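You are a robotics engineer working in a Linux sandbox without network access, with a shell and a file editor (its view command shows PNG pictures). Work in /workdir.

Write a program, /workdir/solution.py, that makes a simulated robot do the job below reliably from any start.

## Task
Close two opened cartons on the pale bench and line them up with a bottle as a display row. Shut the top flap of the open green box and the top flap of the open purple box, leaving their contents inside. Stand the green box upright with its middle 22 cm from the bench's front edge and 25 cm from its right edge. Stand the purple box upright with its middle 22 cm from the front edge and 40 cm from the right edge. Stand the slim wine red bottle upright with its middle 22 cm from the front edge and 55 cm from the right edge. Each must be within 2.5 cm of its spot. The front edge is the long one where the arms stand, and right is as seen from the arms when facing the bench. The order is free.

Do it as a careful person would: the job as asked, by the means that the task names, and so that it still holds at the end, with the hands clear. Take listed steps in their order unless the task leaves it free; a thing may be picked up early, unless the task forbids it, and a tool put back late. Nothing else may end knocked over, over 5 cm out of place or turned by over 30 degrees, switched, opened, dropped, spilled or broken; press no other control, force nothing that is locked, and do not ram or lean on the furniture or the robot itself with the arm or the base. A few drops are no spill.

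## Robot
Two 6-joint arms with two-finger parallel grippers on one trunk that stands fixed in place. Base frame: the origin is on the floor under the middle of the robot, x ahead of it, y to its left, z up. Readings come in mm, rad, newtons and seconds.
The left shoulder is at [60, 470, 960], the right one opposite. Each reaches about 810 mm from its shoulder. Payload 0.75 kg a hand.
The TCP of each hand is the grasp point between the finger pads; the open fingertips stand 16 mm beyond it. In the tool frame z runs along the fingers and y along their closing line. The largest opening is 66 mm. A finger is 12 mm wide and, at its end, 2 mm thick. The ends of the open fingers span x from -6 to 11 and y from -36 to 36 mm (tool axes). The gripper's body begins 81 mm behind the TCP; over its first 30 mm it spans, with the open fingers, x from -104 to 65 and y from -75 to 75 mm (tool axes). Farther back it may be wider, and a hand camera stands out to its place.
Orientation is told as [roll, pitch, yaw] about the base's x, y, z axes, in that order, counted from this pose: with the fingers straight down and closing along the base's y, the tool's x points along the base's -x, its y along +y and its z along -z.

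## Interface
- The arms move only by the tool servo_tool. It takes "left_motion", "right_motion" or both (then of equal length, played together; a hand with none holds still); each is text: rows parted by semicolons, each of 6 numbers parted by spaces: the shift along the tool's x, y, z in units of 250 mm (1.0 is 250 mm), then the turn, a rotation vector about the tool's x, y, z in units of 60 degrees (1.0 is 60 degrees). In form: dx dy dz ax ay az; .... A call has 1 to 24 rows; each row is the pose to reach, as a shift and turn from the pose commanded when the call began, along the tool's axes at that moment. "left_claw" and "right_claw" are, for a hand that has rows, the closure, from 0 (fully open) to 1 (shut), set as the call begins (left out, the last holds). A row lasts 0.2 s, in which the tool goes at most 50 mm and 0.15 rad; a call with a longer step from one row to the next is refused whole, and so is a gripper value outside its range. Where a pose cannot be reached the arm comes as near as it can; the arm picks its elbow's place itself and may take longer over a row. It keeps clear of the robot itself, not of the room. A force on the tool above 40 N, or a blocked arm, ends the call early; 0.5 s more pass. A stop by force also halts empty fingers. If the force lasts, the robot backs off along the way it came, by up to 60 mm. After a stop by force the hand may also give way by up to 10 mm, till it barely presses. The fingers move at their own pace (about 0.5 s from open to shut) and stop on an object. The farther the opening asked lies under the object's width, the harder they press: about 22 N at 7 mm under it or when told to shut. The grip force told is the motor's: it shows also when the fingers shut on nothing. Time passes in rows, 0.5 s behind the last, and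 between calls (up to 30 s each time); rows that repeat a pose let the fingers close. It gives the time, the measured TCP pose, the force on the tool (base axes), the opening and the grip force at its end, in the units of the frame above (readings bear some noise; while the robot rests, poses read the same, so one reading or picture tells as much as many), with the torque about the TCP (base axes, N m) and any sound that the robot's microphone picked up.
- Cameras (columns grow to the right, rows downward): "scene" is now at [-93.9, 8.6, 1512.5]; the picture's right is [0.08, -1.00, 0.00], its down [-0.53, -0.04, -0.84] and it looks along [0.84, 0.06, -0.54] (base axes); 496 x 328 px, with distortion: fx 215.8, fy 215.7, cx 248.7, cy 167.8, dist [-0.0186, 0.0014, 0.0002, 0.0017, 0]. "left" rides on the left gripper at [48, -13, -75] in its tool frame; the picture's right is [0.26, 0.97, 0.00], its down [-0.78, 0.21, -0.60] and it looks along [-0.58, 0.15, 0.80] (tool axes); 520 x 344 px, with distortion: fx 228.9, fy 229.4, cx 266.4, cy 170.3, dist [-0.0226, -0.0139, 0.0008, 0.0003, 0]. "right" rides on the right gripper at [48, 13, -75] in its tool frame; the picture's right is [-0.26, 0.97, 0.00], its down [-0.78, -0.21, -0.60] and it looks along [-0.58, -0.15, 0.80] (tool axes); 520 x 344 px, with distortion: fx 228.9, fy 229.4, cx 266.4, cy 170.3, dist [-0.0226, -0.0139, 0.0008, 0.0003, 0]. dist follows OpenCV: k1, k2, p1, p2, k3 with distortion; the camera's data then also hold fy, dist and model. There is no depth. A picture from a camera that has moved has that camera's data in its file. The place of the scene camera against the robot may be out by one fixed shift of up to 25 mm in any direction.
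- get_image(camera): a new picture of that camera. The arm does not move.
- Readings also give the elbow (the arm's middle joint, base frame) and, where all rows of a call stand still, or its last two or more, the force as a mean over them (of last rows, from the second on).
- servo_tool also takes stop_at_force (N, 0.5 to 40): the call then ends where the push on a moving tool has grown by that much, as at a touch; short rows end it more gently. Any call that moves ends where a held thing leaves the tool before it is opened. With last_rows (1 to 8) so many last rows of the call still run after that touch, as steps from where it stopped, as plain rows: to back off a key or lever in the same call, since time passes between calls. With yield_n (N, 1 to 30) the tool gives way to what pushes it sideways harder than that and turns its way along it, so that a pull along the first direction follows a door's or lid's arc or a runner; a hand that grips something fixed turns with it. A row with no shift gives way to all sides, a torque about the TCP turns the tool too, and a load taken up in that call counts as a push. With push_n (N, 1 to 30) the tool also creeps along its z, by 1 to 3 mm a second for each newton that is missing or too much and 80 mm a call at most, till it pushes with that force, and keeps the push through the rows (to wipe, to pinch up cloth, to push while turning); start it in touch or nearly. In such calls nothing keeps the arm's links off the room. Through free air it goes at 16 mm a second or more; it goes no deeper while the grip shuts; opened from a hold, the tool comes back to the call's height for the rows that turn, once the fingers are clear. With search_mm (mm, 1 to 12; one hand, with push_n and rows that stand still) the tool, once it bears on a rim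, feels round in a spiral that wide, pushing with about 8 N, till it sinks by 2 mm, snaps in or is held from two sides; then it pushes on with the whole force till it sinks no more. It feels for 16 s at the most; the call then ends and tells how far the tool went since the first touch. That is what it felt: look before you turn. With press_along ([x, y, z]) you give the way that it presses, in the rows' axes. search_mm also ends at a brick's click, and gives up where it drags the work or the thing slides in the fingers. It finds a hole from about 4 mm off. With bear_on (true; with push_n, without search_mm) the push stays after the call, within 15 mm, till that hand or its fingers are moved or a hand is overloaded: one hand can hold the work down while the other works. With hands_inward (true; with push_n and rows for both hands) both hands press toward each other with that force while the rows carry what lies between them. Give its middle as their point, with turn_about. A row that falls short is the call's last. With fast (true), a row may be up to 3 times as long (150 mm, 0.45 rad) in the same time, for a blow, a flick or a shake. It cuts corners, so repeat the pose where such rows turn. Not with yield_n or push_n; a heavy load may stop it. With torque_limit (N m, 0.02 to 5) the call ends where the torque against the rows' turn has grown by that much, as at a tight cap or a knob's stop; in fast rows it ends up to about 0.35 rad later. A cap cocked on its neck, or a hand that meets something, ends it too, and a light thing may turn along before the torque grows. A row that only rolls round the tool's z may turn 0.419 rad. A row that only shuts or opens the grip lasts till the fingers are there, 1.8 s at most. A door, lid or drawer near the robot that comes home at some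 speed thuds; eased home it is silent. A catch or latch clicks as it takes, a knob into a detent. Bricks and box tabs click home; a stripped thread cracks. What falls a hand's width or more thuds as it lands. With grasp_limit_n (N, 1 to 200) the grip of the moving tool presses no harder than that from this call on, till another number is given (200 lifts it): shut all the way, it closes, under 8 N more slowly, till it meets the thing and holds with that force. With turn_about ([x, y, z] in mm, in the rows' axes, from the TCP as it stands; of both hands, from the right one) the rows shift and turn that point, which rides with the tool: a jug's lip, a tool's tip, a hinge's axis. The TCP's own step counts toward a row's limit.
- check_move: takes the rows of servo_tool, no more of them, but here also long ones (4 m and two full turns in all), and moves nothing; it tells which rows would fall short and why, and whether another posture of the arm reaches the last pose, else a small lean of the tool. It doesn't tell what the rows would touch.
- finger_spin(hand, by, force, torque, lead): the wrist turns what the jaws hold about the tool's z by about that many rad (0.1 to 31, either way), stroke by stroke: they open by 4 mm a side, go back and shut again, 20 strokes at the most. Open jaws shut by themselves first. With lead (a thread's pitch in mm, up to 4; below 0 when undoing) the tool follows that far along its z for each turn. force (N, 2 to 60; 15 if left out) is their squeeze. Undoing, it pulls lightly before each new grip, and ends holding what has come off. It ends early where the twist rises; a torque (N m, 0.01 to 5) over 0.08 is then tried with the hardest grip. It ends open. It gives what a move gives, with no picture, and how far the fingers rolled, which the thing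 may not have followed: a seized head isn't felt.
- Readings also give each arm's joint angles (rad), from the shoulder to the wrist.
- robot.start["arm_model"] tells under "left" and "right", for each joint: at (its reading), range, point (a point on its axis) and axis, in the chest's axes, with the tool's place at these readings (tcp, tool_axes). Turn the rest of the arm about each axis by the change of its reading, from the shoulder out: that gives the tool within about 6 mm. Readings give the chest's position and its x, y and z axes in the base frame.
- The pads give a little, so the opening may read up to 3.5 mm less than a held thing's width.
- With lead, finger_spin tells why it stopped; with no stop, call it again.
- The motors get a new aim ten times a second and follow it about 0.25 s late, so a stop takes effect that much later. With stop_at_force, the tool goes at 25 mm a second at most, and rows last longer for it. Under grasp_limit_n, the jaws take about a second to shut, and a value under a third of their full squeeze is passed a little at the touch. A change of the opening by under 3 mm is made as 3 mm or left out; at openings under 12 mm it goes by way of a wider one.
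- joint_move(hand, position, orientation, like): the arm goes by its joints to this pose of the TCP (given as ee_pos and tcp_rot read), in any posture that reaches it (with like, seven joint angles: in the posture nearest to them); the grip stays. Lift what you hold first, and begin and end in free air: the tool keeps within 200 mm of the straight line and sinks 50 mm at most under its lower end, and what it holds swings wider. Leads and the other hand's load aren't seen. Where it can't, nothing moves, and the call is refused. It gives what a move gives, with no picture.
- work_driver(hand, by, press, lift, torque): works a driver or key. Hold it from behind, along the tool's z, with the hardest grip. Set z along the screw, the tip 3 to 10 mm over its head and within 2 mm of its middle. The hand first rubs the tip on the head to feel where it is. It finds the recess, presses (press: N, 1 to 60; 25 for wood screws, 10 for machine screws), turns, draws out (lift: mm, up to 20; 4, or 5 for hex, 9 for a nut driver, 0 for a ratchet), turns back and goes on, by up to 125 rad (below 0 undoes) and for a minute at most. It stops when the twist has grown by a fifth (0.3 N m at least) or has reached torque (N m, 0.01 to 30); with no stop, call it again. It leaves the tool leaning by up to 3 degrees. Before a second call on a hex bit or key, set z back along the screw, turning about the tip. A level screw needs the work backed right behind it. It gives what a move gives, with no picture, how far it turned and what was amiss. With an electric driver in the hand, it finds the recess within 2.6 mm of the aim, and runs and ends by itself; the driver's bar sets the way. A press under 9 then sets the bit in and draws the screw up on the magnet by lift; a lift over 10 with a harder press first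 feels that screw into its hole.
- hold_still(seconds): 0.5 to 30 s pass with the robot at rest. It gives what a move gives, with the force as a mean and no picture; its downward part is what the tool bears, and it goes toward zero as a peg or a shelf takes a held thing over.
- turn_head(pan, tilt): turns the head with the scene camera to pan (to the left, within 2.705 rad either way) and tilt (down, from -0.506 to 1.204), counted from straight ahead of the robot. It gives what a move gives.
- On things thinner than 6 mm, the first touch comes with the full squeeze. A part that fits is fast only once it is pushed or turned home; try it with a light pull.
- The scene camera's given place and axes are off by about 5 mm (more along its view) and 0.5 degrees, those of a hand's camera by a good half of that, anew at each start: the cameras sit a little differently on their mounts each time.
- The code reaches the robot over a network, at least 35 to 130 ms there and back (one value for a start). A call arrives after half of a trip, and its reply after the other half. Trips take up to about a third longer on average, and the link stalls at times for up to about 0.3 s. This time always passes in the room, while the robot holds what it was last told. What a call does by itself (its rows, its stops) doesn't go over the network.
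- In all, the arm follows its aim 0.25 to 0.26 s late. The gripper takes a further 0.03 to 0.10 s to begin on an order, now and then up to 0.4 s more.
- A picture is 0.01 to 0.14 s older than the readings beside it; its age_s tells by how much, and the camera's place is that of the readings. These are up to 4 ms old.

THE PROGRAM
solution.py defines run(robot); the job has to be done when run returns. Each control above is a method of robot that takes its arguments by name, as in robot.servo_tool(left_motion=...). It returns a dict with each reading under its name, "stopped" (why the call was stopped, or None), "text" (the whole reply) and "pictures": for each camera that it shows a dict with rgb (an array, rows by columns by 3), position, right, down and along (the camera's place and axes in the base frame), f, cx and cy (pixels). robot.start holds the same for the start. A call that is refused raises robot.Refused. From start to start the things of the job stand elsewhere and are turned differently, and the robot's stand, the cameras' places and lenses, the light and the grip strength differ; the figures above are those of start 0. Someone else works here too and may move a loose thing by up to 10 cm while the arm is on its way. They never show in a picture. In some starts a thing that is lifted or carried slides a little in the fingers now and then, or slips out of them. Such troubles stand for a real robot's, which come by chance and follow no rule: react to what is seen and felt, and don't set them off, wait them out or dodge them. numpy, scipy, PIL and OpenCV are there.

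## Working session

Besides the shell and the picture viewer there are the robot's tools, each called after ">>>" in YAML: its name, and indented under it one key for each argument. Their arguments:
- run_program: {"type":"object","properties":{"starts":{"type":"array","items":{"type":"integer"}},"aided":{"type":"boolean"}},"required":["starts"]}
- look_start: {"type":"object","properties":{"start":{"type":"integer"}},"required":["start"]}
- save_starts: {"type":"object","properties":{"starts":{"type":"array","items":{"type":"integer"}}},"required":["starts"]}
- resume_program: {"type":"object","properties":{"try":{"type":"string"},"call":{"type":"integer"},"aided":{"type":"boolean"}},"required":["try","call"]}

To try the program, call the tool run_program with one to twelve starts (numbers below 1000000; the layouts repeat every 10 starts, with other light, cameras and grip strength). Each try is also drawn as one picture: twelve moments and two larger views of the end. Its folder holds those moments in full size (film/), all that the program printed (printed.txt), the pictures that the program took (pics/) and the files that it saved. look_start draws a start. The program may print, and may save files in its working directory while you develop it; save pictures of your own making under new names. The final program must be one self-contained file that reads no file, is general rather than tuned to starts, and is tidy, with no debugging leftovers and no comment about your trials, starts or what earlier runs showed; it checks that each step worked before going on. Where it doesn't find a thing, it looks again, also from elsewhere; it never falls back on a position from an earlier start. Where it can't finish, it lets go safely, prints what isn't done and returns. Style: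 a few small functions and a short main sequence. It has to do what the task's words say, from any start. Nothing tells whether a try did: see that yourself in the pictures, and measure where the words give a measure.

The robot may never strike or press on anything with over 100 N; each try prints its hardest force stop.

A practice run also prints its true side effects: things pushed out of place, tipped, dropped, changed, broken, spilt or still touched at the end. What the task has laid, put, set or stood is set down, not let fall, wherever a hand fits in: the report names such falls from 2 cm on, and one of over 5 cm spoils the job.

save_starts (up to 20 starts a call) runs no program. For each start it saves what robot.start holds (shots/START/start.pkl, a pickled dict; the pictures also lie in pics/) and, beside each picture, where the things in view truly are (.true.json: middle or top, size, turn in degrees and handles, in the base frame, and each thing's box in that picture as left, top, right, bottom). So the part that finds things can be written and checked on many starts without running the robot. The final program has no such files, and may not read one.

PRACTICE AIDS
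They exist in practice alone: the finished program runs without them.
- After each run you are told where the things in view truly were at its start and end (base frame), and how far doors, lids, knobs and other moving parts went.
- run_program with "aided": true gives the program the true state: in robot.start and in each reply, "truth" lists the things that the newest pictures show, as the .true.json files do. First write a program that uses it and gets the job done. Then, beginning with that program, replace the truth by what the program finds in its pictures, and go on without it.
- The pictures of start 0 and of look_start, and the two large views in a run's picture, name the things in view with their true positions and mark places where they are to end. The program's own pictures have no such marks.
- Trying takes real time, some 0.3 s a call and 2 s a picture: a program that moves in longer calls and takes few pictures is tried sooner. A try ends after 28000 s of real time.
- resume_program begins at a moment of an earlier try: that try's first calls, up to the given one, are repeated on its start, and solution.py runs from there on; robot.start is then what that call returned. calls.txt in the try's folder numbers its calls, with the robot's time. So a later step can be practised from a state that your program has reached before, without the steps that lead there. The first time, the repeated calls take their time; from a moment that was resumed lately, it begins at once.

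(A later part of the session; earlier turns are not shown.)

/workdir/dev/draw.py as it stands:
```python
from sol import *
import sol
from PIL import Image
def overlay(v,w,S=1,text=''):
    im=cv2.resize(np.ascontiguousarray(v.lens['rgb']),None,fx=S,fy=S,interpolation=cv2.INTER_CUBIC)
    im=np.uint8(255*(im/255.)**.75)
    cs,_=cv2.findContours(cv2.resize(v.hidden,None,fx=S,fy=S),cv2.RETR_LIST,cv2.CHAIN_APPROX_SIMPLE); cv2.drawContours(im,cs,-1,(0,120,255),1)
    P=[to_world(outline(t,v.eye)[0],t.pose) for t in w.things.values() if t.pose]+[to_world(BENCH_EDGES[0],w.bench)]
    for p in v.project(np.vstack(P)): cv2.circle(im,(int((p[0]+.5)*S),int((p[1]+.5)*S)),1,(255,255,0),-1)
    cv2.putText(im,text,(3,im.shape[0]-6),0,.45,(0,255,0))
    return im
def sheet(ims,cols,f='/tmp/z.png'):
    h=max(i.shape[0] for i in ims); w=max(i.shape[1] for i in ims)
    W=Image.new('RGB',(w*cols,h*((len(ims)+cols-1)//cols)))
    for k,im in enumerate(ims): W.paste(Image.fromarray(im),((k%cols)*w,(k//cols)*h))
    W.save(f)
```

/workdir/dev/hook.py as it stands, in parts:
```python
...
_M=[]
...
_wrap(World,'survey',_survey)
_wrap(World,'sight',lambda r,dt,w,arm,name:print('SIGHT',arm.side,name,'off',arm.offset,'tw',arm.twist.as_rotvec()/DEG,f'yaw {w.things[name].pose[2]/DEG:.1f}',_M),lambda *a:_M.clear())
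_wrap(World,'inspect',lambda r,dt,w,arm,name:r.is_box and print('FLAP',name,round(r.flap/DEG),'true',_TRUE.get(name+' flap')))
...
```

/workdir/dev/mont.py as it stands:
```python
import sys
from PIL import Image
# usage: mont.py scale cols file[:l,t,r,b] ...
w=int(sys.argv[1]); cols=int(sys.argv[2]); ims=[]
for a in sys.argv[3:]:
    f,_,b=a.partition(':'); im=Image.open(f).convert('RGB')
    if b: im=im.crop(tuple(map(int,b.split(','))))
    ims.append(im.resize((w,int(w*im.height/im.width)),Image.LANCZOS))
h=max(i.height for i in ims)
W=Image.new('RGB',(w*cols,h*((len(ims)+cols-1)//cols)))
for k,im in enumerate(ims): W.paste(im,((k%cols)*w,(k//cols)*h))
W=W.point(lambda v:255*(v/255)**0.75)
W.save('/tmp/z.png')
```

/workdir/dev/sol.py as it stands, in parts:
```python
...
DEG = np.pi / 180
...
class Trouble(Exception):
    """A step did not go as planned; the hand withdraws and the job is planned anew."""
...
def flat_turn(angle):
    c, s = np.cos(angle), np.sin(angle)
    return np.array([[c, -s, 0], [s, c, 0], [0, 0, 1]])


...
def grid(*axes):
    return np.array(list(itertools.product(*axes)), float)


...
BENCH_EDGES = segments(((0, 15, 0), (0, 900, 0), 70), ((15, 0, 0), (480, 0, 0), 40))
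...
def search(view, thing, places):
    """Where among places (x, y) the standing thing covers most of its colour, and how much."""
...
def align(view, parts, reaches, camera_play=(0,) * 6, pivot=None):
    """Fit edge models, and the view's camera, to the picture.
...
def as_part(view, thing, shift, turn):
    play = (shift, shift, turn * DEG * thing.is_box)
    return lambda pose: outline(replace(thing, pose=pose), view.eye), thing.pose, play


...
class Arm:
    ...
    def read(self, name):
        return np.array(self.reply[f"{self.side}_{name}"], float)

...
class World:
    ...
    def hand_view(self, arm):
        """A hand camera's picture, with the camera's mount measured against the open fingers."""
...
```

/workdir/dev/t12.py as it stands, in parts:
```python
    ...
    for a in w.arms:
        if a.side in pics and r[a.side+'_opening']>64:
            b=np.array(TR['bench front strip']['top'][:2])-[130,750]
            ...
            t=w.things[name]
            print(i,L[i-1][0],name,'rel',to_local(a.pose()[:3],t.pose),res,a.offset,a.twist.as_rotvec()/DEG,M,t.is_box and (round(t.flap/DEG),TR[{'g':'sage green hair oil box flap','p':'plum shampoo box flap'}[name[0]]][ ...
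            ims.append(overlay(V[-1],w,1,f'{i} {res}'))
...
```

```bash
cd /workdir/dev; sed -i "s/r\[a.side+'_opening'\]>64/a.read('opening')>64/" t12.py; python3 t12.py
```

```text
9 move right pre purple box rel [-114.7   -1.8  151. ] ok [16.   7.5 -0.1] [-2.2  1.1  0.2] [[0.71], [0.99], [0.99, 0.95, 0.9, 0.0]] (120, 120.0)
13 move right near purple box rel [-71.1   0.1 154.5] ok [16.5  6.7  0.1] [-2.3  1.   0.4] [[0.78], [0.98], [0.98, 0.84, 0.84, 0.0]] (120, 120.0)
17 move right in purple box rel [ -3.1   2.1 155.2] the right hand does not see the purple box where it stood [16.5  6.7  0.1] [-2.3  1.   0.4] [[0.39], [0.55], [0.36, 0.26, 0.17, 0.0]] (120, 120.0)
40 move right open purple box rel [ -1.    2.7 155.2] the right hand does not see the purple box where it stood [16.5  6.7  0.1] [-2.3  1.   0.4] [[0.36], [0.31], [0.23, 0.17, 0.0, 0.0]] (120, 120.2)
45 move right  purple box rel [-113.4   -0.1  156.1] ok [13.8  4.9  0.1] [-2.2  0.8  0.4] [[0.73], [0.97], [0.97, 0.59, 0.74, 0.0]] (120, 120.2)
48 move right  purple box rel [-103.4    4.4  225.8] ok [17.4  8.3 -3.3] [-2.  -0.2  0.6] [[0.65], [0.92], [0.92, 0.15, 0.62, 0.0]] (120, 120.2)
71 move right  purple box rel [-102.7    0.1  210.4] ok [17.8  7.  -2.3] [-2.6  0.7  0.9] [[0.74], [0.94], [0.95, 0.24, 0.56, 0.0]] (0, -0.0)
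78 move right pre green box rel [-116.3  -10.4  106.3] ok [15.7  3.5 -1.3] [-2.3 -0.3 -0.3] [[0.79], [0.93], [0.92, 0.0, 0.12, 0.86]] (120, 120.0)
83 move right near green box rel [-59.2  -7.1 112.5] ok [19.   5.5  1. ] [-2.7  1.1 -0.7] [[0.79], [0.87], [0.88, 0.0, 0.0, 0.0]] (120, 120.0)
87 move right in green box rel [ -2.5   1.1 112.3] ok [18.4  5.5  0.9] [-2.2 -0.1 -0.5] [[0.58], [0.67], [0.81, 0.0, 0.0, 0.0]] (120, 120.0)
110 move right open green box rel [ -1.8  -0.  114. ] the right hand does not see the green box where it stood [18.4  5.5  0.9] [-2.2 -0.1 -0.5] [[0.73], [0.41], [0.43, 0.34, 0.61, 0.0]] (120, 120.2)
115 move right  green box rel [-117.4   -5.9  115.7] ok [13.2  5.9  0.4] [-2.2  0.7  0.5] [[0.74], [0.97], [0.97, 0.43, 0.62, 0.0]] (120, 120.2)
118 move right  green box rel [-98.8  -1.1 169.2] ok [13.5  5.4  2. ] [-2.2  0.6  1. ] [[0.81], [0.96], [0.96, 0.62, 0.39, 0.0]] (122, 120.2)
141 move right  green box rel [-96.5  -8.3 160.9] ok [13.8  6.2  0.9] [-2.2  0.8  0.8] [[0.79], [0.83], [0.81, 0.61, 0.32, 0.0]] (0, -0.0)
148 move right pre purple box rel [-116.3   -3.2  151.5] ok [14.4  3.9  0.8] [-2.3  1.1  0.6] [[0.69], [0.97], [0.96, 0.59, 0.83, 0.0]] (120, -0.0)
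152 move right near purple box rel [-70.9  -0.  154.8] ok [14.5  3.6  0.8] [-2.2  1.   0.5] [[0.77], [0.97], [0.97, 0.4, 0.88, 0.0]] (120, -0.0)
156 move right in purple box rel [ -3.    0.5 155.4] the right hand does not see the purple box where it stood [14.5  3.6  0.8] [-2.2  1.   0.5] [[0.43], [0.37], [0.35, 0.17, 0.48, 0.0]] (120, -0.0)
182 move right open purple box rel [ -5.6  -2.1 154.2] the right hand does not see the purple box where it stood [14.5  3.6  0.8] [-2.2  1.   0.5] [[0.3], [0.19], [0.17, 0.05, 0.51, 0.05]] (120, -0.0)
187 move right  purple box rel [-114.7    0.6  154.1] ok [16.6  6.6  0.7] [-2.3  0.7  0.4] [[0.77], [0.99], [0.99, 0.0, 0.96, 0.0]] (120, -0.0)
196 move left pre bottle rel [-108.2   -0.2  155.5] ok [22.3 -2.7  6.6] [ 3.1 -1.9  1.6] [[0.76], [0.65], [0.66, 0.27, 0.34, 0.4]] False
201 move left near bottle rel [-52.2   0.8 157.9] ok [22.8  1.1  7.6] [ 3.2 -1.2  0.8] [[0.71], [0.63], [0.62, 0.18, 0.38, 0.27]] False
205 move left in bottle rel [  1.8   0.2 158.1] the left hand does not see the bottle where it stood [22.8  1.1  7.6] [ 3.2 -1.2  0.8] [[0.45], [0.4], [0.41, 0.0, 0.78, 0.68]] False
227 move left open bottle rel [ -1.4   2.  140.3] ok [17.6  0.6  6.3] [ 3.4 -0.5  0.4] [[0.6], [0.68], [0.65, 0.0, 0.0, 0.48]] False
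232 move left  bottle rel [-107.    -1.1  145.8] ok [22.2 -3.2  8.9] [ 3.4 -0.8  1.2] [[0.69], [0.72], [0.73, 0.0, 0.29, 0.48]] False
```

View /tmp/z2.png

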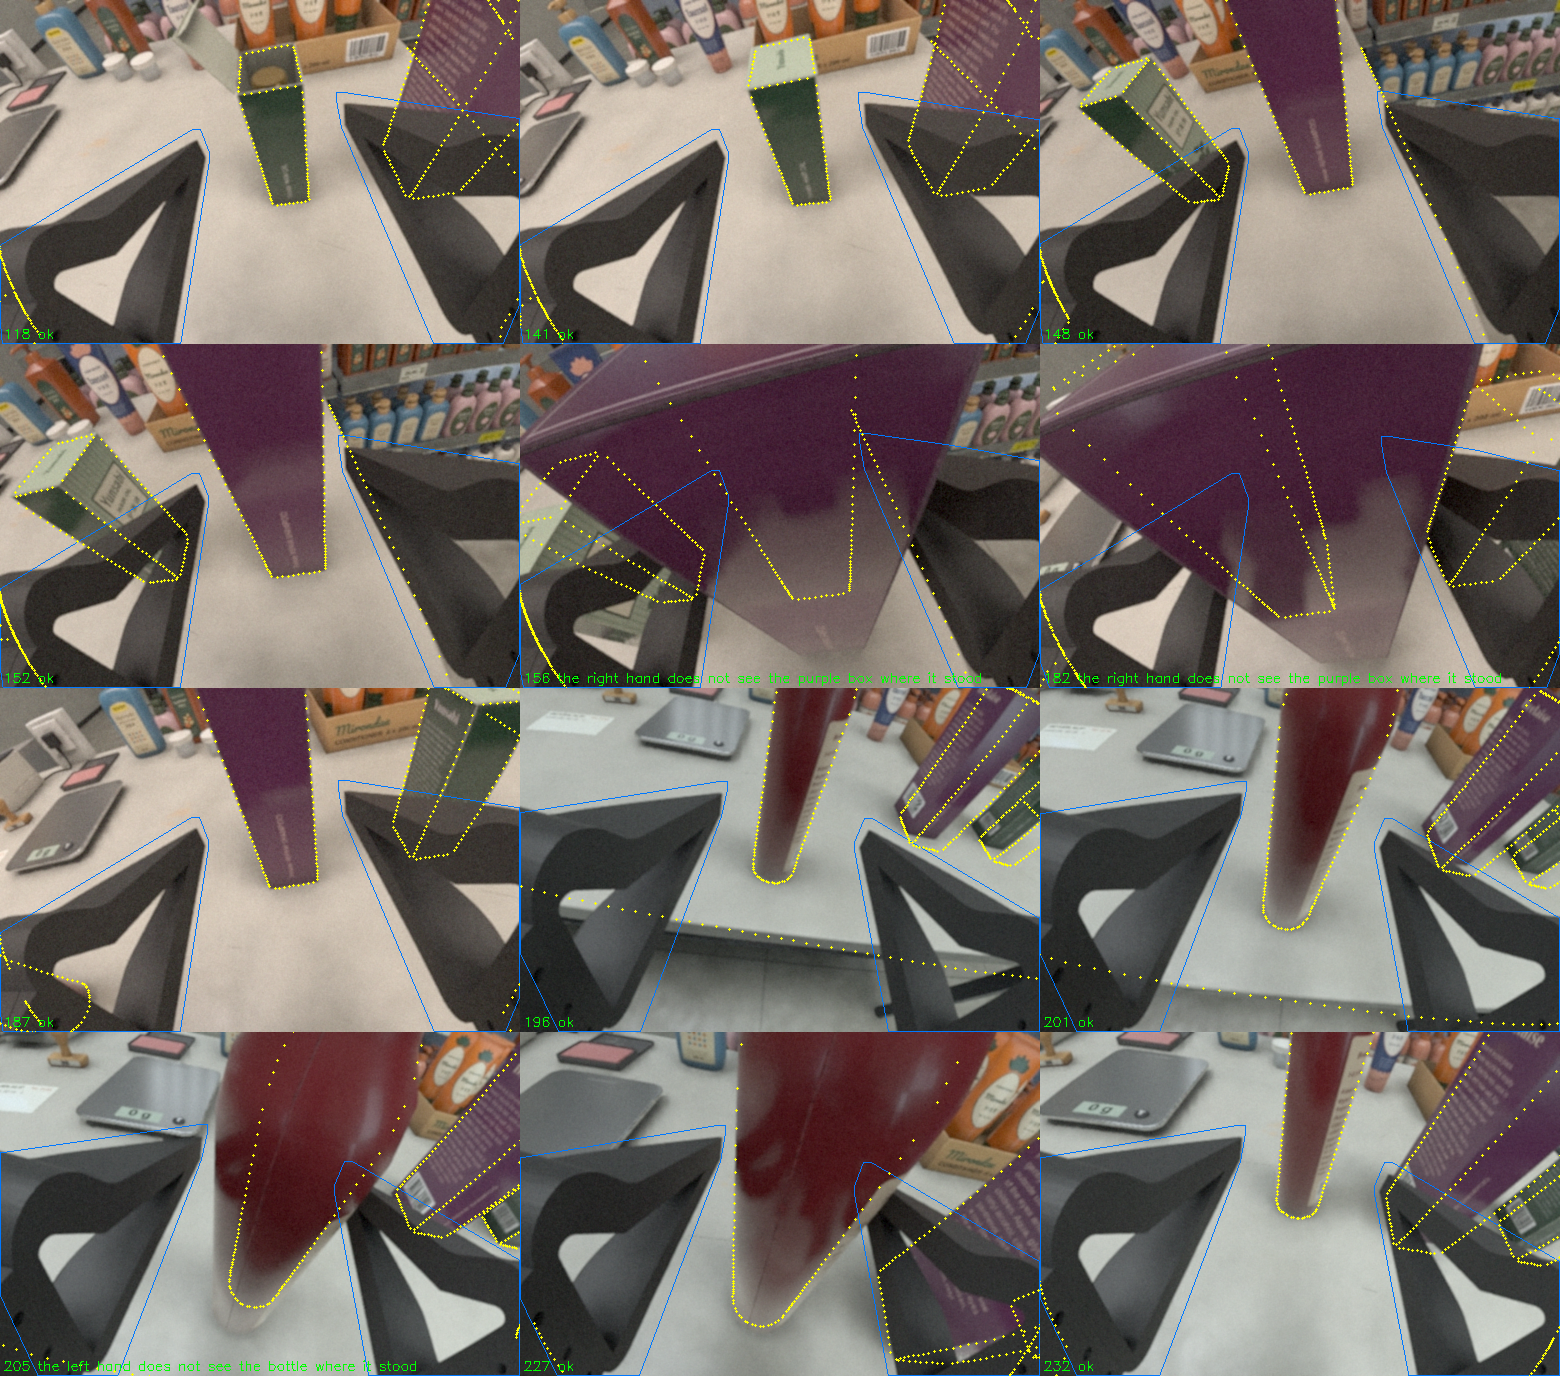

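```bash
cd /workdir/dev; cat > ed.py <<'EOF'
class Ed:
    def __init__(s,f='/workdir/dev/sol.py'): s.f=f; s.s=open(f).read()
    def __call__(s,a,b):
        assert s.s.count(a)==1,(s.s.count(a),a)
        s.s=s.s.replace(a,b); open(s.f,'w').write(s.s)
    def block(s,a,z,b):
        i=s.s.index(a); j=s.s.index(z,i+1) if z else len(s.s)
        s.s=s.s[:i]+b+s.s[j:]; open(s.f,'w').write(s.s)
rep=Ed()
EOF
python3 - <<'EOF'
from ed import rep
rep("0.45 * np.hypot(p[..., 0], p[..., 1]) + 1e-6)","0.2 * np.hypot(p[..., 0], p[..., 1]) + 1e-6)")
rep('self.lens["dist"], x * x + y * y','self.lens["dist"], np.minimum(x * x + y * y, 2.8)')
rep("poses, matches = align(view, parts, (5, 3, 2, 2), (8, 8, 4, turn, turn, turn), view.eye + lens_to_tcp)",
    "poses, matches = align(view, parts, (12, 8, 5, 3, 2, 2), (8, 8, 4, turn, turn, turn), view.eye + lens_to_tcp)")
EOF
python3 t12.py | grep -v "does not"; cat sol.py hook.py > ../solution.py
```

```text
9 move right pre purple box rel [-114.7   -1.8  151. ] ok [16.1  7.5 -0.1] [-2.3  1.1  0.2] [[0.72], [0.99], [0.99, 0.95, 0.89, 0.0]] (120, 120.0)
13 move right near purple box rel [-71.    0.1 154.6] ok [16.5  6.6  0.2] [-2.2  1.   0.4] [[0.79], [0.98], [0.98, 0.83, 0.85, 0.0]] (120, 120.0)
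45 move right  purple box rel [-113.3   -0.3  156.2] ok [13.8  5.   0.2] [-2.2  0.8  0.3] [[0.72], [0.97], [0.96, 0.59, 0.74, 0.0]] (120, 120.2)
48 move right  purple box rel [-103.3    4.4  225.8] ok [17.5  8.1 -3.3] [-2.  -0.2  0.7] [[0.64], [0.92], [0.91, 0.16, 0.63, 0.0]] (120, 120.2)
71 move right  purple box rel [-102.6    0.   210.5] ok [17.8  7.  -2.2] [-2.6  0.7  0.9] [[0.74], [0.94], [0.96, 0.24, 0.56, 0.0]] (0, -0.0)
78 move right pre green box rel [-116.3  -10.5  106.4] ok [15.7  3.6 -1.2] [-2.3 -0.2 -0.3] [[0.79], [0.93], [0.93, 0.0, 0.0, 0.82]] (120, 120.0)
83 move right near green box rel [-59.3  -7.1 112.5] ok [19.1  4.4  1. ] [-2.7  1.   0.4] [[0.79], [0.87], [0.89, 0.0, 0.0, 0.14]] (120, 120.0)
87 move right in green box rel [ -2.5   1.2 112.3] ok [18.4  5.5  0.9] [-2.2 -0.2  0.5] [[0.58], [0.67], [0.79, 0.0, 0.0, 0.0]] (120, 120.0)
110 move right open green box rel [ -4.7  -1.3 113.2] ok [15.5  4.4  0.1] [-2.2  0.6  0.7] [[0.71], [0.93], [0.95, 0.49, 0.2, 0.0]] (120, 120.2)
115 move right  green box rel [-117.6   -4.9  115.9] ok [13.   4.7  0.6] [-2.2  0.7  0.9] [[0.75], [0.97], [0.98, 0.49, 0.7, 0.0]] (120, 120.2)
118 move right  green box rel [-98.8  -1.1 169.2] ok [13.5  5.2  2. ] [-2.2  0.6  1.1] [[0.81], [0.96], [0.96, 0.57, 0.57, 0.0]] (122, 120.2)
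141 move right  green box rel [-96.5  -8.4 160.9] ok [13.8  6.1  0.9] [-2.2  0.8  0.9] [[0.79], [0.84], [0.81, 0.56, 0.46, 0.0]] (0, -0.0)
148 move right pre purple box rel [-116.3   -3.3  151.4] ok [14.4  4.   0.7] [-2.3  1.   0.6] [[0.69], [0.97], [0.96, 0.59, 0.83, 0.0]] (120, -0.0)
152 move right near purple box rel [-71.   -0.1 154.9] ok [14.5  3.6  0.9] [-2.3  1.   0.6] [[0.76], [0.96], [0.97, 0.39, 0.87, 0.0]] (120, -0.0)
187 move right  purple box rel [-114.6    0.5  154. ] ok [16.8  6.6  0.6] [-2.3  0.7  0.4] [[0.78], [0.99], [0.99, 0.0, 0.96, 0.0]] (120, -0.0)
196 move left pre bottle rel [-109.4    0.5  153.2] ok [21.1 -2.   4.3] [ 3.4 -2.6  1.1] [[0.76], [0.67], [0.66, 0.18, 0.31, 0.25]] False
232 move left  bottle rel [-108.9   -0.4  142.7] ok [20.3 -2.4  5.8] [ 3.4 -2.1  0.8] [[0.69], [0.72], [0.71, 0.0, 0.29, 0.55]] False
```

```bash
cd /workdir/dev; python3 mont.py 900 2 /tmp/z2.png:520,688,1040,1032 /tmp/z2.png:1040,688,1560,1032 /tmp/z2.png:1040,1032,1560,1376 ../runs/006_start0/pics/221_left.png
```

```text
(no output)
```

View /tmp/z.png

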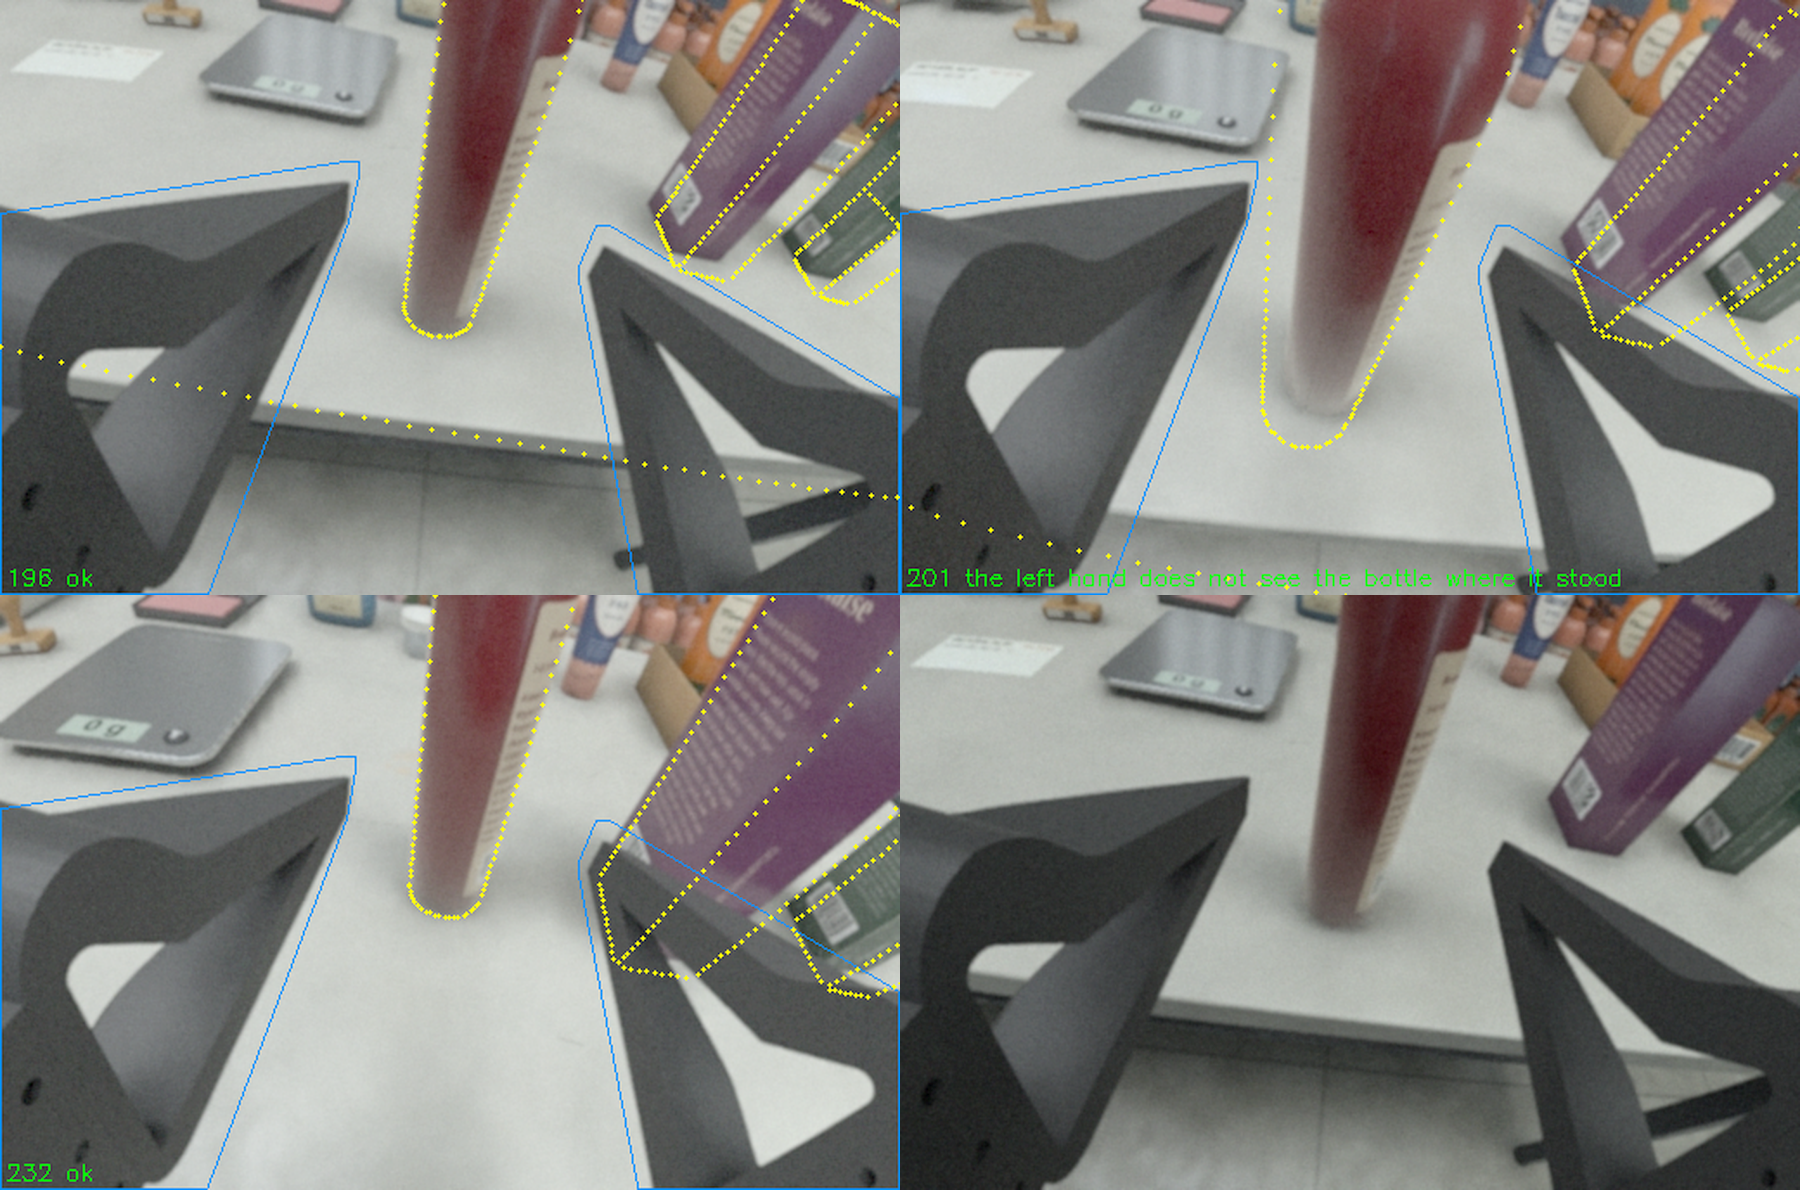

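```bash
cd /workdir/dev; python3 - <<'EOF'
from ed import rep
rep.block("    def sight(self, arm, name):","        arm.offset, arm.twist = offset",'''    def register(self, view, thing, tcp, shifts, turn):
        """Fit a hand's view to a thing and its surroundings from several guesses, and keep the best."""
        axes, eye, fits = view.axes, view.eye, []
        parts = [as_part(view, thing, 0, 4), (lambda _: BENCH_EDGES, self.bench, (3, 3, 0))]
        parts += [as_part(view, other, 2, 3) for other in self.things.values() if other is not thing]
        for shift, spin, wide in itertools.product(shifts, (0, -turn, turn), (False, True)):
            view.axes, view.eye = flat_turn(spin) @ axes, tcp + shift + flat_turn(spin) @ (eye - tcp)
            if wide:
                align(view, parts[:1], (20, 14, 10, 6), (15, 15, 4, turn, turn, 0), tcp + shift)
            poses, matches = align(view, parts, (8, 5, 3, 2, 2), (6, 6, 3, turn, turn, turn), tcp + shift)
            fits.append((2 * matches[0] + sum(matches), matches[0], poses[0], view.axes, view.eye))
        _, match, pose, view.axes, view.eye = max(fits, key=lambda fit: fit[0])
        return match, pose

    def sight(self, arm, name):
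        """Measure with the hand's camera how the hand truly stands to a thing in front of it."""
        view, thing, tcp = self.hand_view(arm), self.things[name], arm.pose()[:3]
        axes, eye, span = view.axes, view.eye, np.arange(-48, 49, 3)
        seen, _ = search(view, thing, grid(span, span) + thing.pose[:2])
        shifts = [np.zeros(3), np.subtract(thing.pose, seen.pose)]
        match, pose = self.register(view, thing, tcp, shifts, (1.2 if arm in self.calibrated else 3.5) * DEG)
        change = view.axes @ axes.T
        offset = view.eye + change @ (tcp - eye) - arm.read("ee_pos")
        if match < 0.55:
            raise Trouble(f"the {arm.side} hand does not see the {name} where it stood")
        if arm in self.calibrated and np.linalg.norm(offset - arm.offset) > 20:
            raise Trouble(f"the {name} has been moved")
''')
rep("self.things[name] = replace(thing, pose=poses[0])","self.things[name] = replace(thing, pose=pose)")
EOF
sed -i 's/,M,t.is_box/,max((m for m in M if len(m)>1),key=lambda m:2*m[0]+sum(m)),t.is_box/' t12.py
python3 - <<'EOF'
h=open('/workdir/dev/hook.py').read()
h=h.replace("""f'yaw {w.things[name].pose[2]/DEG:.1f}',_M)""","""f'yaw {w.things[name].pose[2]/DEG:.1f} cpu {dt:.1f}',_M[:2],max((m for m in _M[2:] if len(m)>1),key=lambda m:2*m[0]+sum(m)))""")
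open('/workdir/dev/hook.py','w').write(h)
EOF
time python3 t12.py | grep -v "does not"; cat sol.py hook.py > ../solution.py
```

```text
9 move right pre purple box rel [-114.8   -1.4  150.9] ok [15.9  7.5 -0.2] [-2.2  1.   0.2] [0.99, 0.97, 0.9, 0.0] (120, 120.0)
13 move right near purple box rel [-71.   -0.  154.5] ok [16.6  7.   0.1] [-2.2  1.   0.2] [0.98, 0.84, 0.85, 0.0] (120, 120.0)
17 move right in purple box rel [ -2.9  -0.2 156.8] ok [16.7  4.5  1.7] [-2.1  0.6  0.3] [0.84, 0.53, 0.57, 0.0] (0, 120.0)
40 move right open purple box rel [ -4.6  -1.6 156.6] ok [12.9  2.3  1.5] [-2.1  0.5  1.4] [0.86, 0.0, 0.0, 0.0] (120, 120.2)
45 move right  purple box rel [-113.4    0.1  156.3] ok [13.7  4.7  0.3] [-2.2  0.8  0.4] [0.98, 0.59, 0.74, 0.0] (120, 120.2)
48 move right  purple box rel [-103.2    4.5  225.8] ok [17.6  7.7 -3.3] [-2.  -0.1  0.9] [0.91, 0.24, 0.63, 0.0] (120, 120.2)
71 move right  purple box rel [-102.6    0.   210.5] ok [17.8  7.  -2.2] [-2.6  0.7  0.9] [0.96, 0.25, 0.56, 0.0] (0, -0.0)
78 move right pre green box rel [-116.5  -10.5  106.6] ok [15.5  3.8 -1. ] [-2.3 -0.2 -0.5] [0.94, 0.0, 0.0, 0.81] (120, 120.0)
83 move right near green box rel [-59.2  -7.1 112.5] ok [19.2  4.2  1. ] [-2.7  1.1  0.6] [0.89, 0.0, 0.0, 0.15] (120, 120.0)
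87 move right in green box rel [ -2.5   1.1 112.3] ok [18.3  5.5  0.9] [-2.2 -0.2  0.6] [0.8, 0.0, 0.0, 0.0] (120, 120.0)
110 move right open green box rel [ -4.7  -1.3 113.2] ok [15.5  4.3  0.1] [-2.2  0.5  1.1] [0.95, 0.52, 0.2, 0.0] (120, 120.2)
115 move right  green box rel [-117.5   -5.7  115.8] ok [13.1  5.5  0.5] [-2.2  0.7  0.7] [0.98, 0.48, 0.7, 0.0] (120, 120.2)
118 move right  green box rel [-98.8  -1.1 169.1] ok [13.6  5.9  1.9] [-2.2  0.6  0.7] [0.96, 0.64, 0.58, 0.0] (120, 120.2)
141 move right  green box rel [-95.8  -8.9 160.7] ok [14.4  7.8  0.7] [-2.2  1.  -0. ] [0.84, 0.56, 0.63, 0.0] (0, -0.0)
148 move right pre purple box rel [-116.3   -3.4  151.3] ok [14.3  4.6  0.6] [-2.3  1.1  0.3] [0.97, 0.59, 0.83, 0.0] (120, -0.0)
152 move right near purple box rel [-71.   -0.  154.9] ok [14.4  3.6  0.9] [-2.2  1.   0.5] [0.97, 0.39, 0.87, 0.0] (120, -0.0)
156 move right in purple box rel [ -2.4  -0.6 155.1] ok [15.1  2.5  0.5] [-2.1  0.6  1. ] [0.88, 0.05, 0.91, 0.0] (0, -0.0)
182 move right open purple box rel [ -4.2  -1.5 154.4] ok [15.9  4.3  1. ] [-2.1  0.5 -0.1] [0.91, 0.0, 0.0, 0.0] (0, -0.0)
187 move right  purple box rel [-114.5    1.1  153.2] ok [16.8  5.3 -0.2] [-2.3  0.7  1. ] [0.99, 0.0, 0.98, 0.0] (120, -0.0)
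196 move left pre bottle rel [-109.1    7.   152.5] ok [21.4  4.5  3.6] [ 2.9 -0.9 -2.2] [0.69, 0.63, 0.9, 0.8] False
201 move left near bottle rel [-52.6   3.7 155. ] ok [22.3  3.9  4.7] [ 3.  -0.7 -2.2] [0.58, 0.87, 0.95, 0.75] False
205 move left in bottle rel [  3.2   2.3 152.5] ok [24.2  3.2  2. ] [ 3.4 -1.3 -2.5] [0.64, 0.0, 0.63, 0.79] False
227 move left open bottle rel [  5.5   3.  133.8] ok [24.5  1.6 -0.2] [ 3.2  0.2 -2.7] [0.57, 0.0, 0.0, 0.47] False
232 move left  bottle rel [-105.9    6.1  144.5] ok [23.3  4.   7.6] [ 3.5 -0.9 -2.7] [0.71, 0.1, 0.98, 0.77] False
real	0m42.575s
user	0m42.320s
sys	0m0.433s
```

```bash
cd /workdir/dev; python3 - <<'EOF'
from ed import rep
rep("if match < 0.55:","if match < (0.6 if thing.is_box else 0.45):")
EOF
cat sol.py hook.py > ../solution.py
```

```text
(no output)
```

>>> run_program:
  starts: [0,1,4]
  aided: true

```text
start 0: the program ran to its end; ended at 302 s after 161 calls; force stops 0; side effects: none; picture: runs/008_start0/film.png
truly, at the start (base frame, mm): locked wine red rinse bottle middle [424.0, 243.0, 987.0], turned 157.0 degrees; bench front strip top [470.0, 350.0, 860.0], turned -90.0 degrees; sage green hair oil box flap middle [531.0, 104.0, 1034.0], turned to 120.0 degrees (shut 0.0, open 160.0); plum shampoo box flap middle [511.0, -39.0, 1099.0], turned to 120.0 degrees (shut 0.0, open 160.0); plum shampoo box middle [511.0, -80.0, 966.0], turned 0.0 degrees; sage green hair oil box middle [531.0, 70.0, 936.0], turned 0.0 degrees
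truly, at the end (base frame, mm): locked wine red rinse bottle middle [561.0, 149.0, 987.0], turned 156.0 degrees; bench front strip top [470.0, 350.0, 860.0], turned -90.0 degrees; sage green hair oil box flap middle [559.0, -157.0, 1012.0], turned to -0.0 degrees (shut 0.0, open 160.0); plum shampoo box flap middle [562.0, 5.0, 1073.0], turned to -0.0 degrees (shut 0.0, open 160.0); plum shampoo box middle [562.0, 7.0, 966.0], turned 1.0 degrees; sage green hair oil box middle [559.0, -155.0, 936.0], turned -1.0 degrees
truly, parts that move: sage green hair oil box flap turns from 0 (shut) to 160 (open) degrees: 120 at the start, -0 to 120.1 on the way, -0 at the end; plum shampoo box flap turns from 0 (shut) to 160 (open) degrees: 120 at the start, -0 to 120.1 on the way, -0 at the end; check scale tare button slides from 0 (shut) to 2 (open) mm: -0 at the start, -0 to -0 on the way, -0 at the end; hair mask flip lid turns from 0 (shut) to 150 (open) degrees: -0 at the start, -0 to -0 on the way, -0 at the end; copper brown shampoo bottle pump slides from 0 (shut) to 8 (open) mm: -0 at the start, -0 to -0 on the way, -0 at the end
............................................................................................................................................................................................................................................................................................................................................................................................................................................................................................................................................................................................................................................................................................................................................................................................................................................................................................................................................................................................................................................................................................................................................................................................................................................................................................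.......................................................................................................................................................................................................................................................................................................................................................................................................................................................................................................................................................................................................................................................................................................................................................................................................................................................................................................................................................................................................................................................................................................................................................................................................................................................................................................

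start 1: the program ran to its end; ended at 267 s after 139 calls; force stops 0; side effects: sage box broken; picture: runs/008_start1/film.png
truly, at the start (base frame, mm): locked wine red rinse bottle middle [456.0, 185.0, 987.0], turned -165.0 degrees; bench front strip top [420.0, 300.0, 860.0], turned -90.0 degrees; sage green hair oil box flap middle [357.0, 54.0, 1034.0], turned to 120.0 degrees (shut 0.0, open 160.0); plum shampoo box flap middle [337.0, -89.0, 1099.0], turned to 120.0 degrees (shut 0.0, open 160.0); plum shampoo box middle [337.0, -130.0, 966.0], turned 0.0 degrees; sage green hair oil box middle [357.0, 20.0, 936.0], turned 0.0 degrees; repair shampoo flask middle [337.0, -130.0, 964.0], turned 0.0 degrees; check scale tare button middle [604.0, 305.0, 879.0], slid to -0.0 (shut 0.0, open 2.0)
truly, at the end (base frame, mm): locked wine red rinse bottle middle [505.0, 97.0, 987.0], turned -167.0 degrees; bench front strip top [420.0, 300.0, 860.0], turned -90.0 degrees; sage green hair oil box flap middle [508.0, -207.0, 1012.0], turned to -0.0 degrees (shut 0.0, open 160.0); plum shampoo box flap middle [510.0, -53.0, 1073.0], turned to -0.0 degrees (shut 0.0, open 160.0); plum shampoo box middle [509.0, -51.0, 966.0], turned 21.0 degrees; sage green hair oil box middle [508.0, -205.0, 936.0], turned 0.0 degrees
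truly, parts that move: sage green hair oil box flap turns from 0 (shut) to 160 (open) degrees: 120 at the start, -0 to 120 on the way, -0 at the end; plum shampoo box flap turns from 0 (shut) to 160 (open) degrees: 120 at the start, -0 to 120 on the way, -0 at the end; check scale tare button slides from 0 (shut) to 2 (open) mm: -0 at the start, -0 to -0 on the way, -0 at the end; hair mask flip lid turns from 0 (shut) to 150 (open) degrees: -0 at the start, -0 to -0 on the way, -0 at the end
.............................................................................................................................................................................................................................................................................................................................................................................................................................................................................................................................................................................................................................................................................................................................................................................................................................................................................................................................................................................................................................................................................................................................................................................................................................................................................................................................................................................................................................................................................................................................................................................................................................................................................................................................................................................................................................................................................................................................................................................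......................................................................................................................................................................................................................................................................................................................................................................................................................................................................................................................................................................................................................

start 4: the program ran to its end; ended at 300 s after 127 calls; force stops 0; side effects: none; picture: runs/008_start4/film.png
truly, at the start (base frame, mm): locked wine red rinse bottle middle [415.0, 174.0, 987.0], turned -110.0 degrees; bench front strip top [470.0, 300.0, 860.0], turned -90.0 degrees; sage green hair oil box flap middle [517.0, 54.0, 1034.0], turned to 120.0 degrees (shut 0.0, open 160.0); plum shampoo box flap middle [497.0, -89.0, 1099.0], turned to 120.0 degrees (shut 0.0, open 160.0); plum shampoo box middle [497.0, -130.0, 966.0], turned 0.0 degrees; sage green hair oil box middle [517.0, 20.0, 936.0], turned 0.0 degrees
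truly, at the end (base frame, mm): locked wine red rinse bottle middle [415.0, 174.0, 987.0], turned -110.0 degrees; bench front strip top [470.0, 300.0, 860.0], turned -90.0 degrees; sage green hair oil box flap middle [517.0, 54.0, 1034.0], turned to 120.0 degrees (shut 0.0, open 160.0); plum shampoo box flap middle [497.0, -89.0, 1099.0], turned to 120.0 degrees (shut 0.0, open 160.0); plum shampoo box middle [497.0, -130.0, 966.0], turned 0.0 degrees; sage green hair oil box middle [517.0, 20.0, 936.0], turned 0.0 degrees; repair shampoo flask middle [497.0, -130.0, 964.0], turned 0.0 degrees
truly, parts that move: sage green hair oil box flap turns from 0 (shut) to 160 (open) degrees: 120 at the start, 120 to 120 on the way, 120 at the end; plum shampoo box flap turns from 0 (shut) to 160 (open) degrees: 120 at the start, 120 to 120 on the way, 120 at the end
.................................................................................................................................................................................................................................................................................................................................................................................................................................................................................................................................................................................................................................................................................................................................................................................................................................................................................................................................................................................................................................................................................................................................................................................................................................................................................................................................................................................................................................................................................................................................................................................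..................................................................................................................................................................................................................................................................................................................................................................................................................................................................................................................................................................................................................................................................................................................................................................................................................................................................................................................................................................................................................
```

```bash
cd /workdir; head -c 16000 runs/008_start1/printed.txt | cut -c1-220 | head -170
```

```text
start  |b[457,180,-165,0,0] |gflap 120 |pflap 120 |p[337,-130,0,0,0] |g[357,20,0,0,0]
  [1] servo r t=5 [ 333 -445 1185] F=13/8 o=66
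  [2] servo r t=9 [ 327 -380 1230] F=12/8 o=66
  [3] servo l t=14 [ 333  446 1186] F=11/7 o=66
  [4] servo l t=18 [ 327  380 1231] F=11/8 o=66
  [5] turn_ 
  [6] get_i scene
SURVEY bench [ 306.  -456.8   -1. ] dz 2.8 | g [ 66.7 472.7] y-1 f120 e[-0.3  2.7] | p [ 48. 321.] y-1 f120 e[1. 1.] | b [170.4 634.9] y0 e[3.1 4.7]
STEP ('left', 'green box', None, 1) cpu 0.1
  [7] servo l t=26 [ 281   18 1030] F=16/-0 o=66
      err [ 4.   1.4 -2.1  0.6  0.2]
  [8] get_i scene
Trying again: the green box has been moved
  [9] servo l t=30 [ 329  378 1230] F=8/-6 o=66
      err [-0.8 -2.1 -0.2 -0.4  0.1]
  [10] turn_ 
  [11] get_i scene
SURVEY bench [ 306.  -456.8   -1. ] dz 2.8 | g [ 66.8 472.7] y-1 f120 e[-0.2  2.7] | p [ 48.1 321.1] y-1 f120 e[1.1 1.1] | b [170.2 634.8] y0 e[2.9 4.6]
STEP ('left', 'green box', None, 1) cpu 0.0
  [12] servo l t=36 [ 277   17 1032] F=15/0 o=66
      err [-0.1  0.5  0.2  0.1  0.1]
  [13] get_i scene
  [14] get_i left
SIGHT left green box off [32.1  5.5 -6.3] tw [-1.4  1.8  1.2] yaw -1.1 cpu 1.6 [[0.79], 0.84] [0.82, 0.77, 0.92, 0.9]
FLAP green box 120 true 120.0
  [15] servo l t=41 [ 276   87 1038] F=15/-0 o=0
      err [ 1.2  0.1 -0.8  0.   0.1]
  [16] servo l t=43 [ 330   86 1035] F=7/2 o=0
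      err [-0.1  0.   1.4 -0.3  0. ]
  [17] get_i scene
  [18] servo l t=46 [ 327   53 1050] F=16/-5 o=0 |gflap 98
      err [-1.7  0.2  0.4 -0.2  0.2]
  [19] servo l t=48 [ 327   10 1053] F=19/-4 o=0 |gflap 40
      err [-1.3  0.1  1.4 -0.4  0.2]
  [20] servo l t=49 [ 327    2 1048] F=19/-3 o=0 |gflap 26
      err [-0.8  0.2  1.2 -0.1 -0.2]
  [21] servo l t=52 [ 330    1 1030] F=8/8 o=0 <<heard: thud>> |gflap 0
      err [ 2.3 -0.9  8.4 -0.7 -1.4]
  [22] servo l t=53 [ 331    1 1030] F=19/17 o=0
  [23] servo l t=55 [ 328    2 1063] F=8/-8 o=0
      err [ 0.4  0.3 -1.8  0.2 -0.2]
  [24] servo l t=57 [ 279   18 1032] F=5/4 o=0
      err [ 1.2  0.6 -0.3  0.1  0.2]
  [25] servo l t=59 [ 278   18 1032] F=3/-1 o=66
  [26] get_i left
SIGHT left green box off [32.6  6.4 -7.3] tw [-1.5  2.   1. ] yaw -2.6 cpu 1.4 [[0.75], 0.78] [0.84, 0.76, 0.93, 0.89]
FLAP green box 0 true -0.0
  [27] servo l t=64 [ 296  374 1236] F=9/-6 o=66
      err [-1.6  0.2 -1.2  0.1  0.1]
  [28] turn_ 
  [29] get_i scene
SURVEY bench [ 306.  -456.8   -1. ] dz 2.8 | g [ 67.9 472.9] y-1 f0 e[0.9 2.9] | p [ 48.  321.1] y-1 f120 e[1.  1.1] | b [170.2 634.8] y0 e[2.9 4.7]
STEP ('right', 'purple box', None, 1) cpu 0.1
  [30] servo r t=70 [ 217 -142 1090] F=13/-2 o=66
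      err [ 3.4 -1.1 -3.3 -0.7  0.4]
  [31] get_i scene
  [32] get_i right
SIGHT right purple box off [17.6 -6.  -2.4] tw [-1.3 -0.1 -0.3] yaw -0.1 cpu 1.2 [[0.77], 0.98] [0.92, 0.86, 0.79, 0.81]
FLAP purple box 120 true 120.0
  [33] servo r t=74 [ 255  -48 1097] F=17/-6 o=0
      err [-1.4  1.   0.4  0.3 -0.4]
  [34] servo r t=76 [ 321  -48 1092] F=16/-4 o=0
      err [-1.   0.3  0.6  0.3 -0. ]
  [35] get_i scene
Trying again: the green box has been moved
  [36] servo r t=78 [ 322  -50 1123] F=19/-8 o=0
      err [ 1.  -1.5  0.9 -0.6 -0.2]
  [37] servo r t=80 [ 268  -46 1118] F=20/4 o=0
      err [-2.1  2.  -4.3 -0.3  0.2]
  [38] servo r t=84 [ 311 -373 1232] F=13/8 o=66
      err [-1.1  1.2 -0.9  0.6 -0.2]
  [39] turn_ 
  [40] get_i scene
SURVEY bench [ 306.  -456.8   -1. ] dz 2.8 | g [ 67.9 473. ] y-1 f0 e[0.9 3. ] | p [ 48.  321.1] y-1 f120 e[1.  1.1] | b [170.4 634.9] y0 e[3.1 4.7]
STEP ('right', 'purple box', None, 1) cpu 0.0
  [41] servo r t=89 [ 230 -129 1094] F=12/-2 o=66
      err [ 1.6 -1.1 -1.8 -0.2  0.2]
  [42] get_i scene
  [43] get_i right
SIGHT right purple box off [17.7 -5.4 -3. ] tw [-1.2 -0.1 -0.3] yaw -0.6 cpu 1.5 [[0.77], 0.96] [0.94, 0.88, 0.79, 0.82]
FLAP purple box 118 true 120.0
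  [44] servo r t=94 [ 256  -48 1098] F=17/-6 o=0
      err [-1.1 -0.1  1.1 -0.   0.1]
  [45] servo r t=96 [ 322  -50 1093] F=17/-5 o=0
      err [-0.1 -0.6  1.1  0.3  0.1]
  [46] get_i scene
Trying again: the green box has been moved
  [47] servo r t=98 [ 323  -51 1124] F=7/-7 o=0
      err [ 0.4 -1.7  1.  -0.4  0.1]
  [48] servo r t=100 [ 271  -50 1122] F=20/5 o=0
      err [-1.4 -0.2 -1.2  0.  -0.4]
  [49] servo r t=104 [ 312 -375 1234] F=12/8 o=66
      err [-0.5 -0.2  1.   0.1 -0.1]
  [50] turn_ 
  [51] get_i scene
SURVEY bench [ 306.  -456.8   -1. ] dz 2.8 | g [ 67.8 472.9] y-1 f0 e[0.8 2.9] | p [ 48.1 321.1] y-1 f118 e[1.1 1.1] | b [170.3 634.9] y0 e[3.  4.7]
STEP ('right', 'purple box', None, 1) cpu 0.1
  [52] servo r t=109 [ 230 -130 1094] F=12/-1 o=66
      err [ 1.6 -1.6 -2.  -0.5  0.3]
  [53] get_i scene
  [54] get_i right
SIGHT right purple box off [17.7 -5.6 -2.5] tw [-1.1 -0.1 -0.3] yaw -0.5 cpu 2.2 [[0.75], 0.96] [0.93, 0.89, 0.77, 0.83]
FLAP purple box 118 true 120.0
  [55] servo r t=115 [ 256  -49 1097] F=16/-6 o=0
      err [-0.6 -0.9  0.8  0.4 -0.3]
  [56] servo r t=117 [ 321  -50 1093] F=16/-5 o=0
      err [-1.1 -0.6  2.  -0.2  0.1]
  [57] get_i scene
  [58] servo r t=120 [ 321  -81 1113] F=20/5 o=0 |pflap 100
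      err [-0.4  0.7  0.2  0.2  0.1]
  [59] servo r t=122 [ 322 -131 1116] F=17/5 o=0 |pflap 43
      err [ 0.5 -0.5 -0.3 -0.   0.1]
  [60] servo r t=124 [ 321 -146 1104] F=14/4 o=0 |pflap 18
      err [-0.3 -0.9 -0.   0.   0.1]
  [61] servo r t=126 [ 325 -145 1090] F=17/15 o=0 <<heard: thud>> |pflap 0
      err [ 3.6 -0.1 10.3  0.6 -1.7]
  [62] servo r t=127 [ 326 -144 1089] F=25/23 o=0
  [63] servo r t=129 [ 322 -146 1123] F=9/-9 o=0
      err [ 0.6 -1.4  0.7 -0.   0.1]
  [64] servo r t=132 [ 230 -132 1093] F=5/5 o=0
      err [-0.2 -1.3 -1.7 -0.4  0.3]
  [65] servo r t=133 [ 230 -132 1093] F=1/-1 o=66
  [66] get_i right
SIGHT right purple box off [18.5 -5.4 -4.7] tw [-1.2 -0.3 -0.2] yaw -1.1 cpu 2.1 [[0.78], 0.9] [0.93, 0.9, 0.78, 0.83]
FLAP purple box 0 true -0.0
  [67] servo r t=139 [ 310 -374 1235] F=8/-5 o=66
      err [-1.2  0.4  0.4 -0.5  0. ]
  [68] turn_ 
  [69] get_i scene
SURVEY bench [ 306.  -456.8   -1. ] dz 2.8 | g [ 67.9 472.9] y-1 f0 e[0.9 2.9] | p [ 47.9 321.3] y-1 f0 e[0.9 1.3] | b [170.2 634.8] y0 e[2.9 4.7]
STEP ('right', 'purple box', array([532.6, -60.5]), 1) cpu 0.0
  [70] servo r t=144 [ 229 -132 1097] F=12/-2 o=66
      err [ 1.2 -2.1 -0.9 -0.4  0.4]
  [71] get_i scene
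  [72] get_i right
SIGHT right purple box off [17.3 -5.3 -3.9] tw [-1.1 -0.3 -0.3] yaw -1.2 cpu 1.8 [[0.8], 0.89] [0.93, 0.85, 0.8, 0.84]
FLAP purple box 0 true -0.0
  [73] servo r t=150 [ 275 -131 1017] F=5/4 o=66
      err [ 3.  -1.5 -1.9 -0.4  0.3]
  [74] get_i right
SIGHT right purple box off [20.8 -7.1 -4.8] tw [-1.5  0.3 -0.5] yaw -1.5 cpu 1.4 [[0.82], 0.91] [0.99, 0.94, 0.83, 0.36]
  [75] servo r t=152 [ 286 -129 1020] F=9/1 o=66
      err [ 1.2 -0.5  0.4 -0.2  0.2]
  [76] servo r t=154 [ 302 -129 1020] F=11/2 o=66
      err [ 0.6 -0.6  0.7 -0.1  0.1]
  [77] servo r t=155 [ 335 -130 1020] F=12/0 o=66
      err [ 1.  -1.2  0.6 -0.1  0.1]
  [78] servo r t=157 [ 336 -130 1021] F=3/1 o=52 |p[337,-131,0,0,1]
  [79] servo r t=159 [ 332 -130 1031] F=15/-15 o=52 |p[333,-131,0,10,1]
      err [-1.9 -1.2 -5.1 -0.3  0.8]
  [80] get_i scene
  [81] servo r t=161 [ 392 -106 1038] F=16/-4 o=52 |p[393,-106,7,17,1]
      err [-0.6 -1.6  2.1  0.1 -0. ]
  [82] servo r t=163 [ 449  -79 1038] F=16/-4 o=52 |p[450,-78,13,17,1]
      err [-0.9  0.6  1.8 -0.4  0.1]
  [83] servo r t=165 [ 506  -54 1038] F=18/-4 o=52 |p[507,-53,21,17,1]
      err [-1.9  1.   2.1  0.4 -0.2]
  [84] servo r t=168 [ 507  -54 1022] F=6/5 o=52 |p[509,-53,21,0,1]
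      err [-0.6  1.   8.8  0.6 -0.9]
  [85] servo r t=169 [ 508  -54 1022] F=8/7 o=52
  [86] servo r t=171 [ 508  -54 1021] F=5/-4 o=52
  [87] servo r t=172 [ 506  -52 1022] F=5/-3 o=66 |p[509,-51,21,0,0]
  [88] servo r t=175 [ 438  -74 1020] F=18/-4 o=66
      err [-1.9  0.9 -0.1  0.  -0.1]
  [89] servo r t=177 [ 399  -89 1099] F=10/-9 o=66
      err [-0.7 -0.1  0.7  0.2  0.1]
  [90] servo r t=180 [ 308 -374 1235] F=8/-6 o=66
      err [-1.1 -1.1  0.  -0.2 -0.1]
  [91] turn_ 
  [92] get_i scene
```

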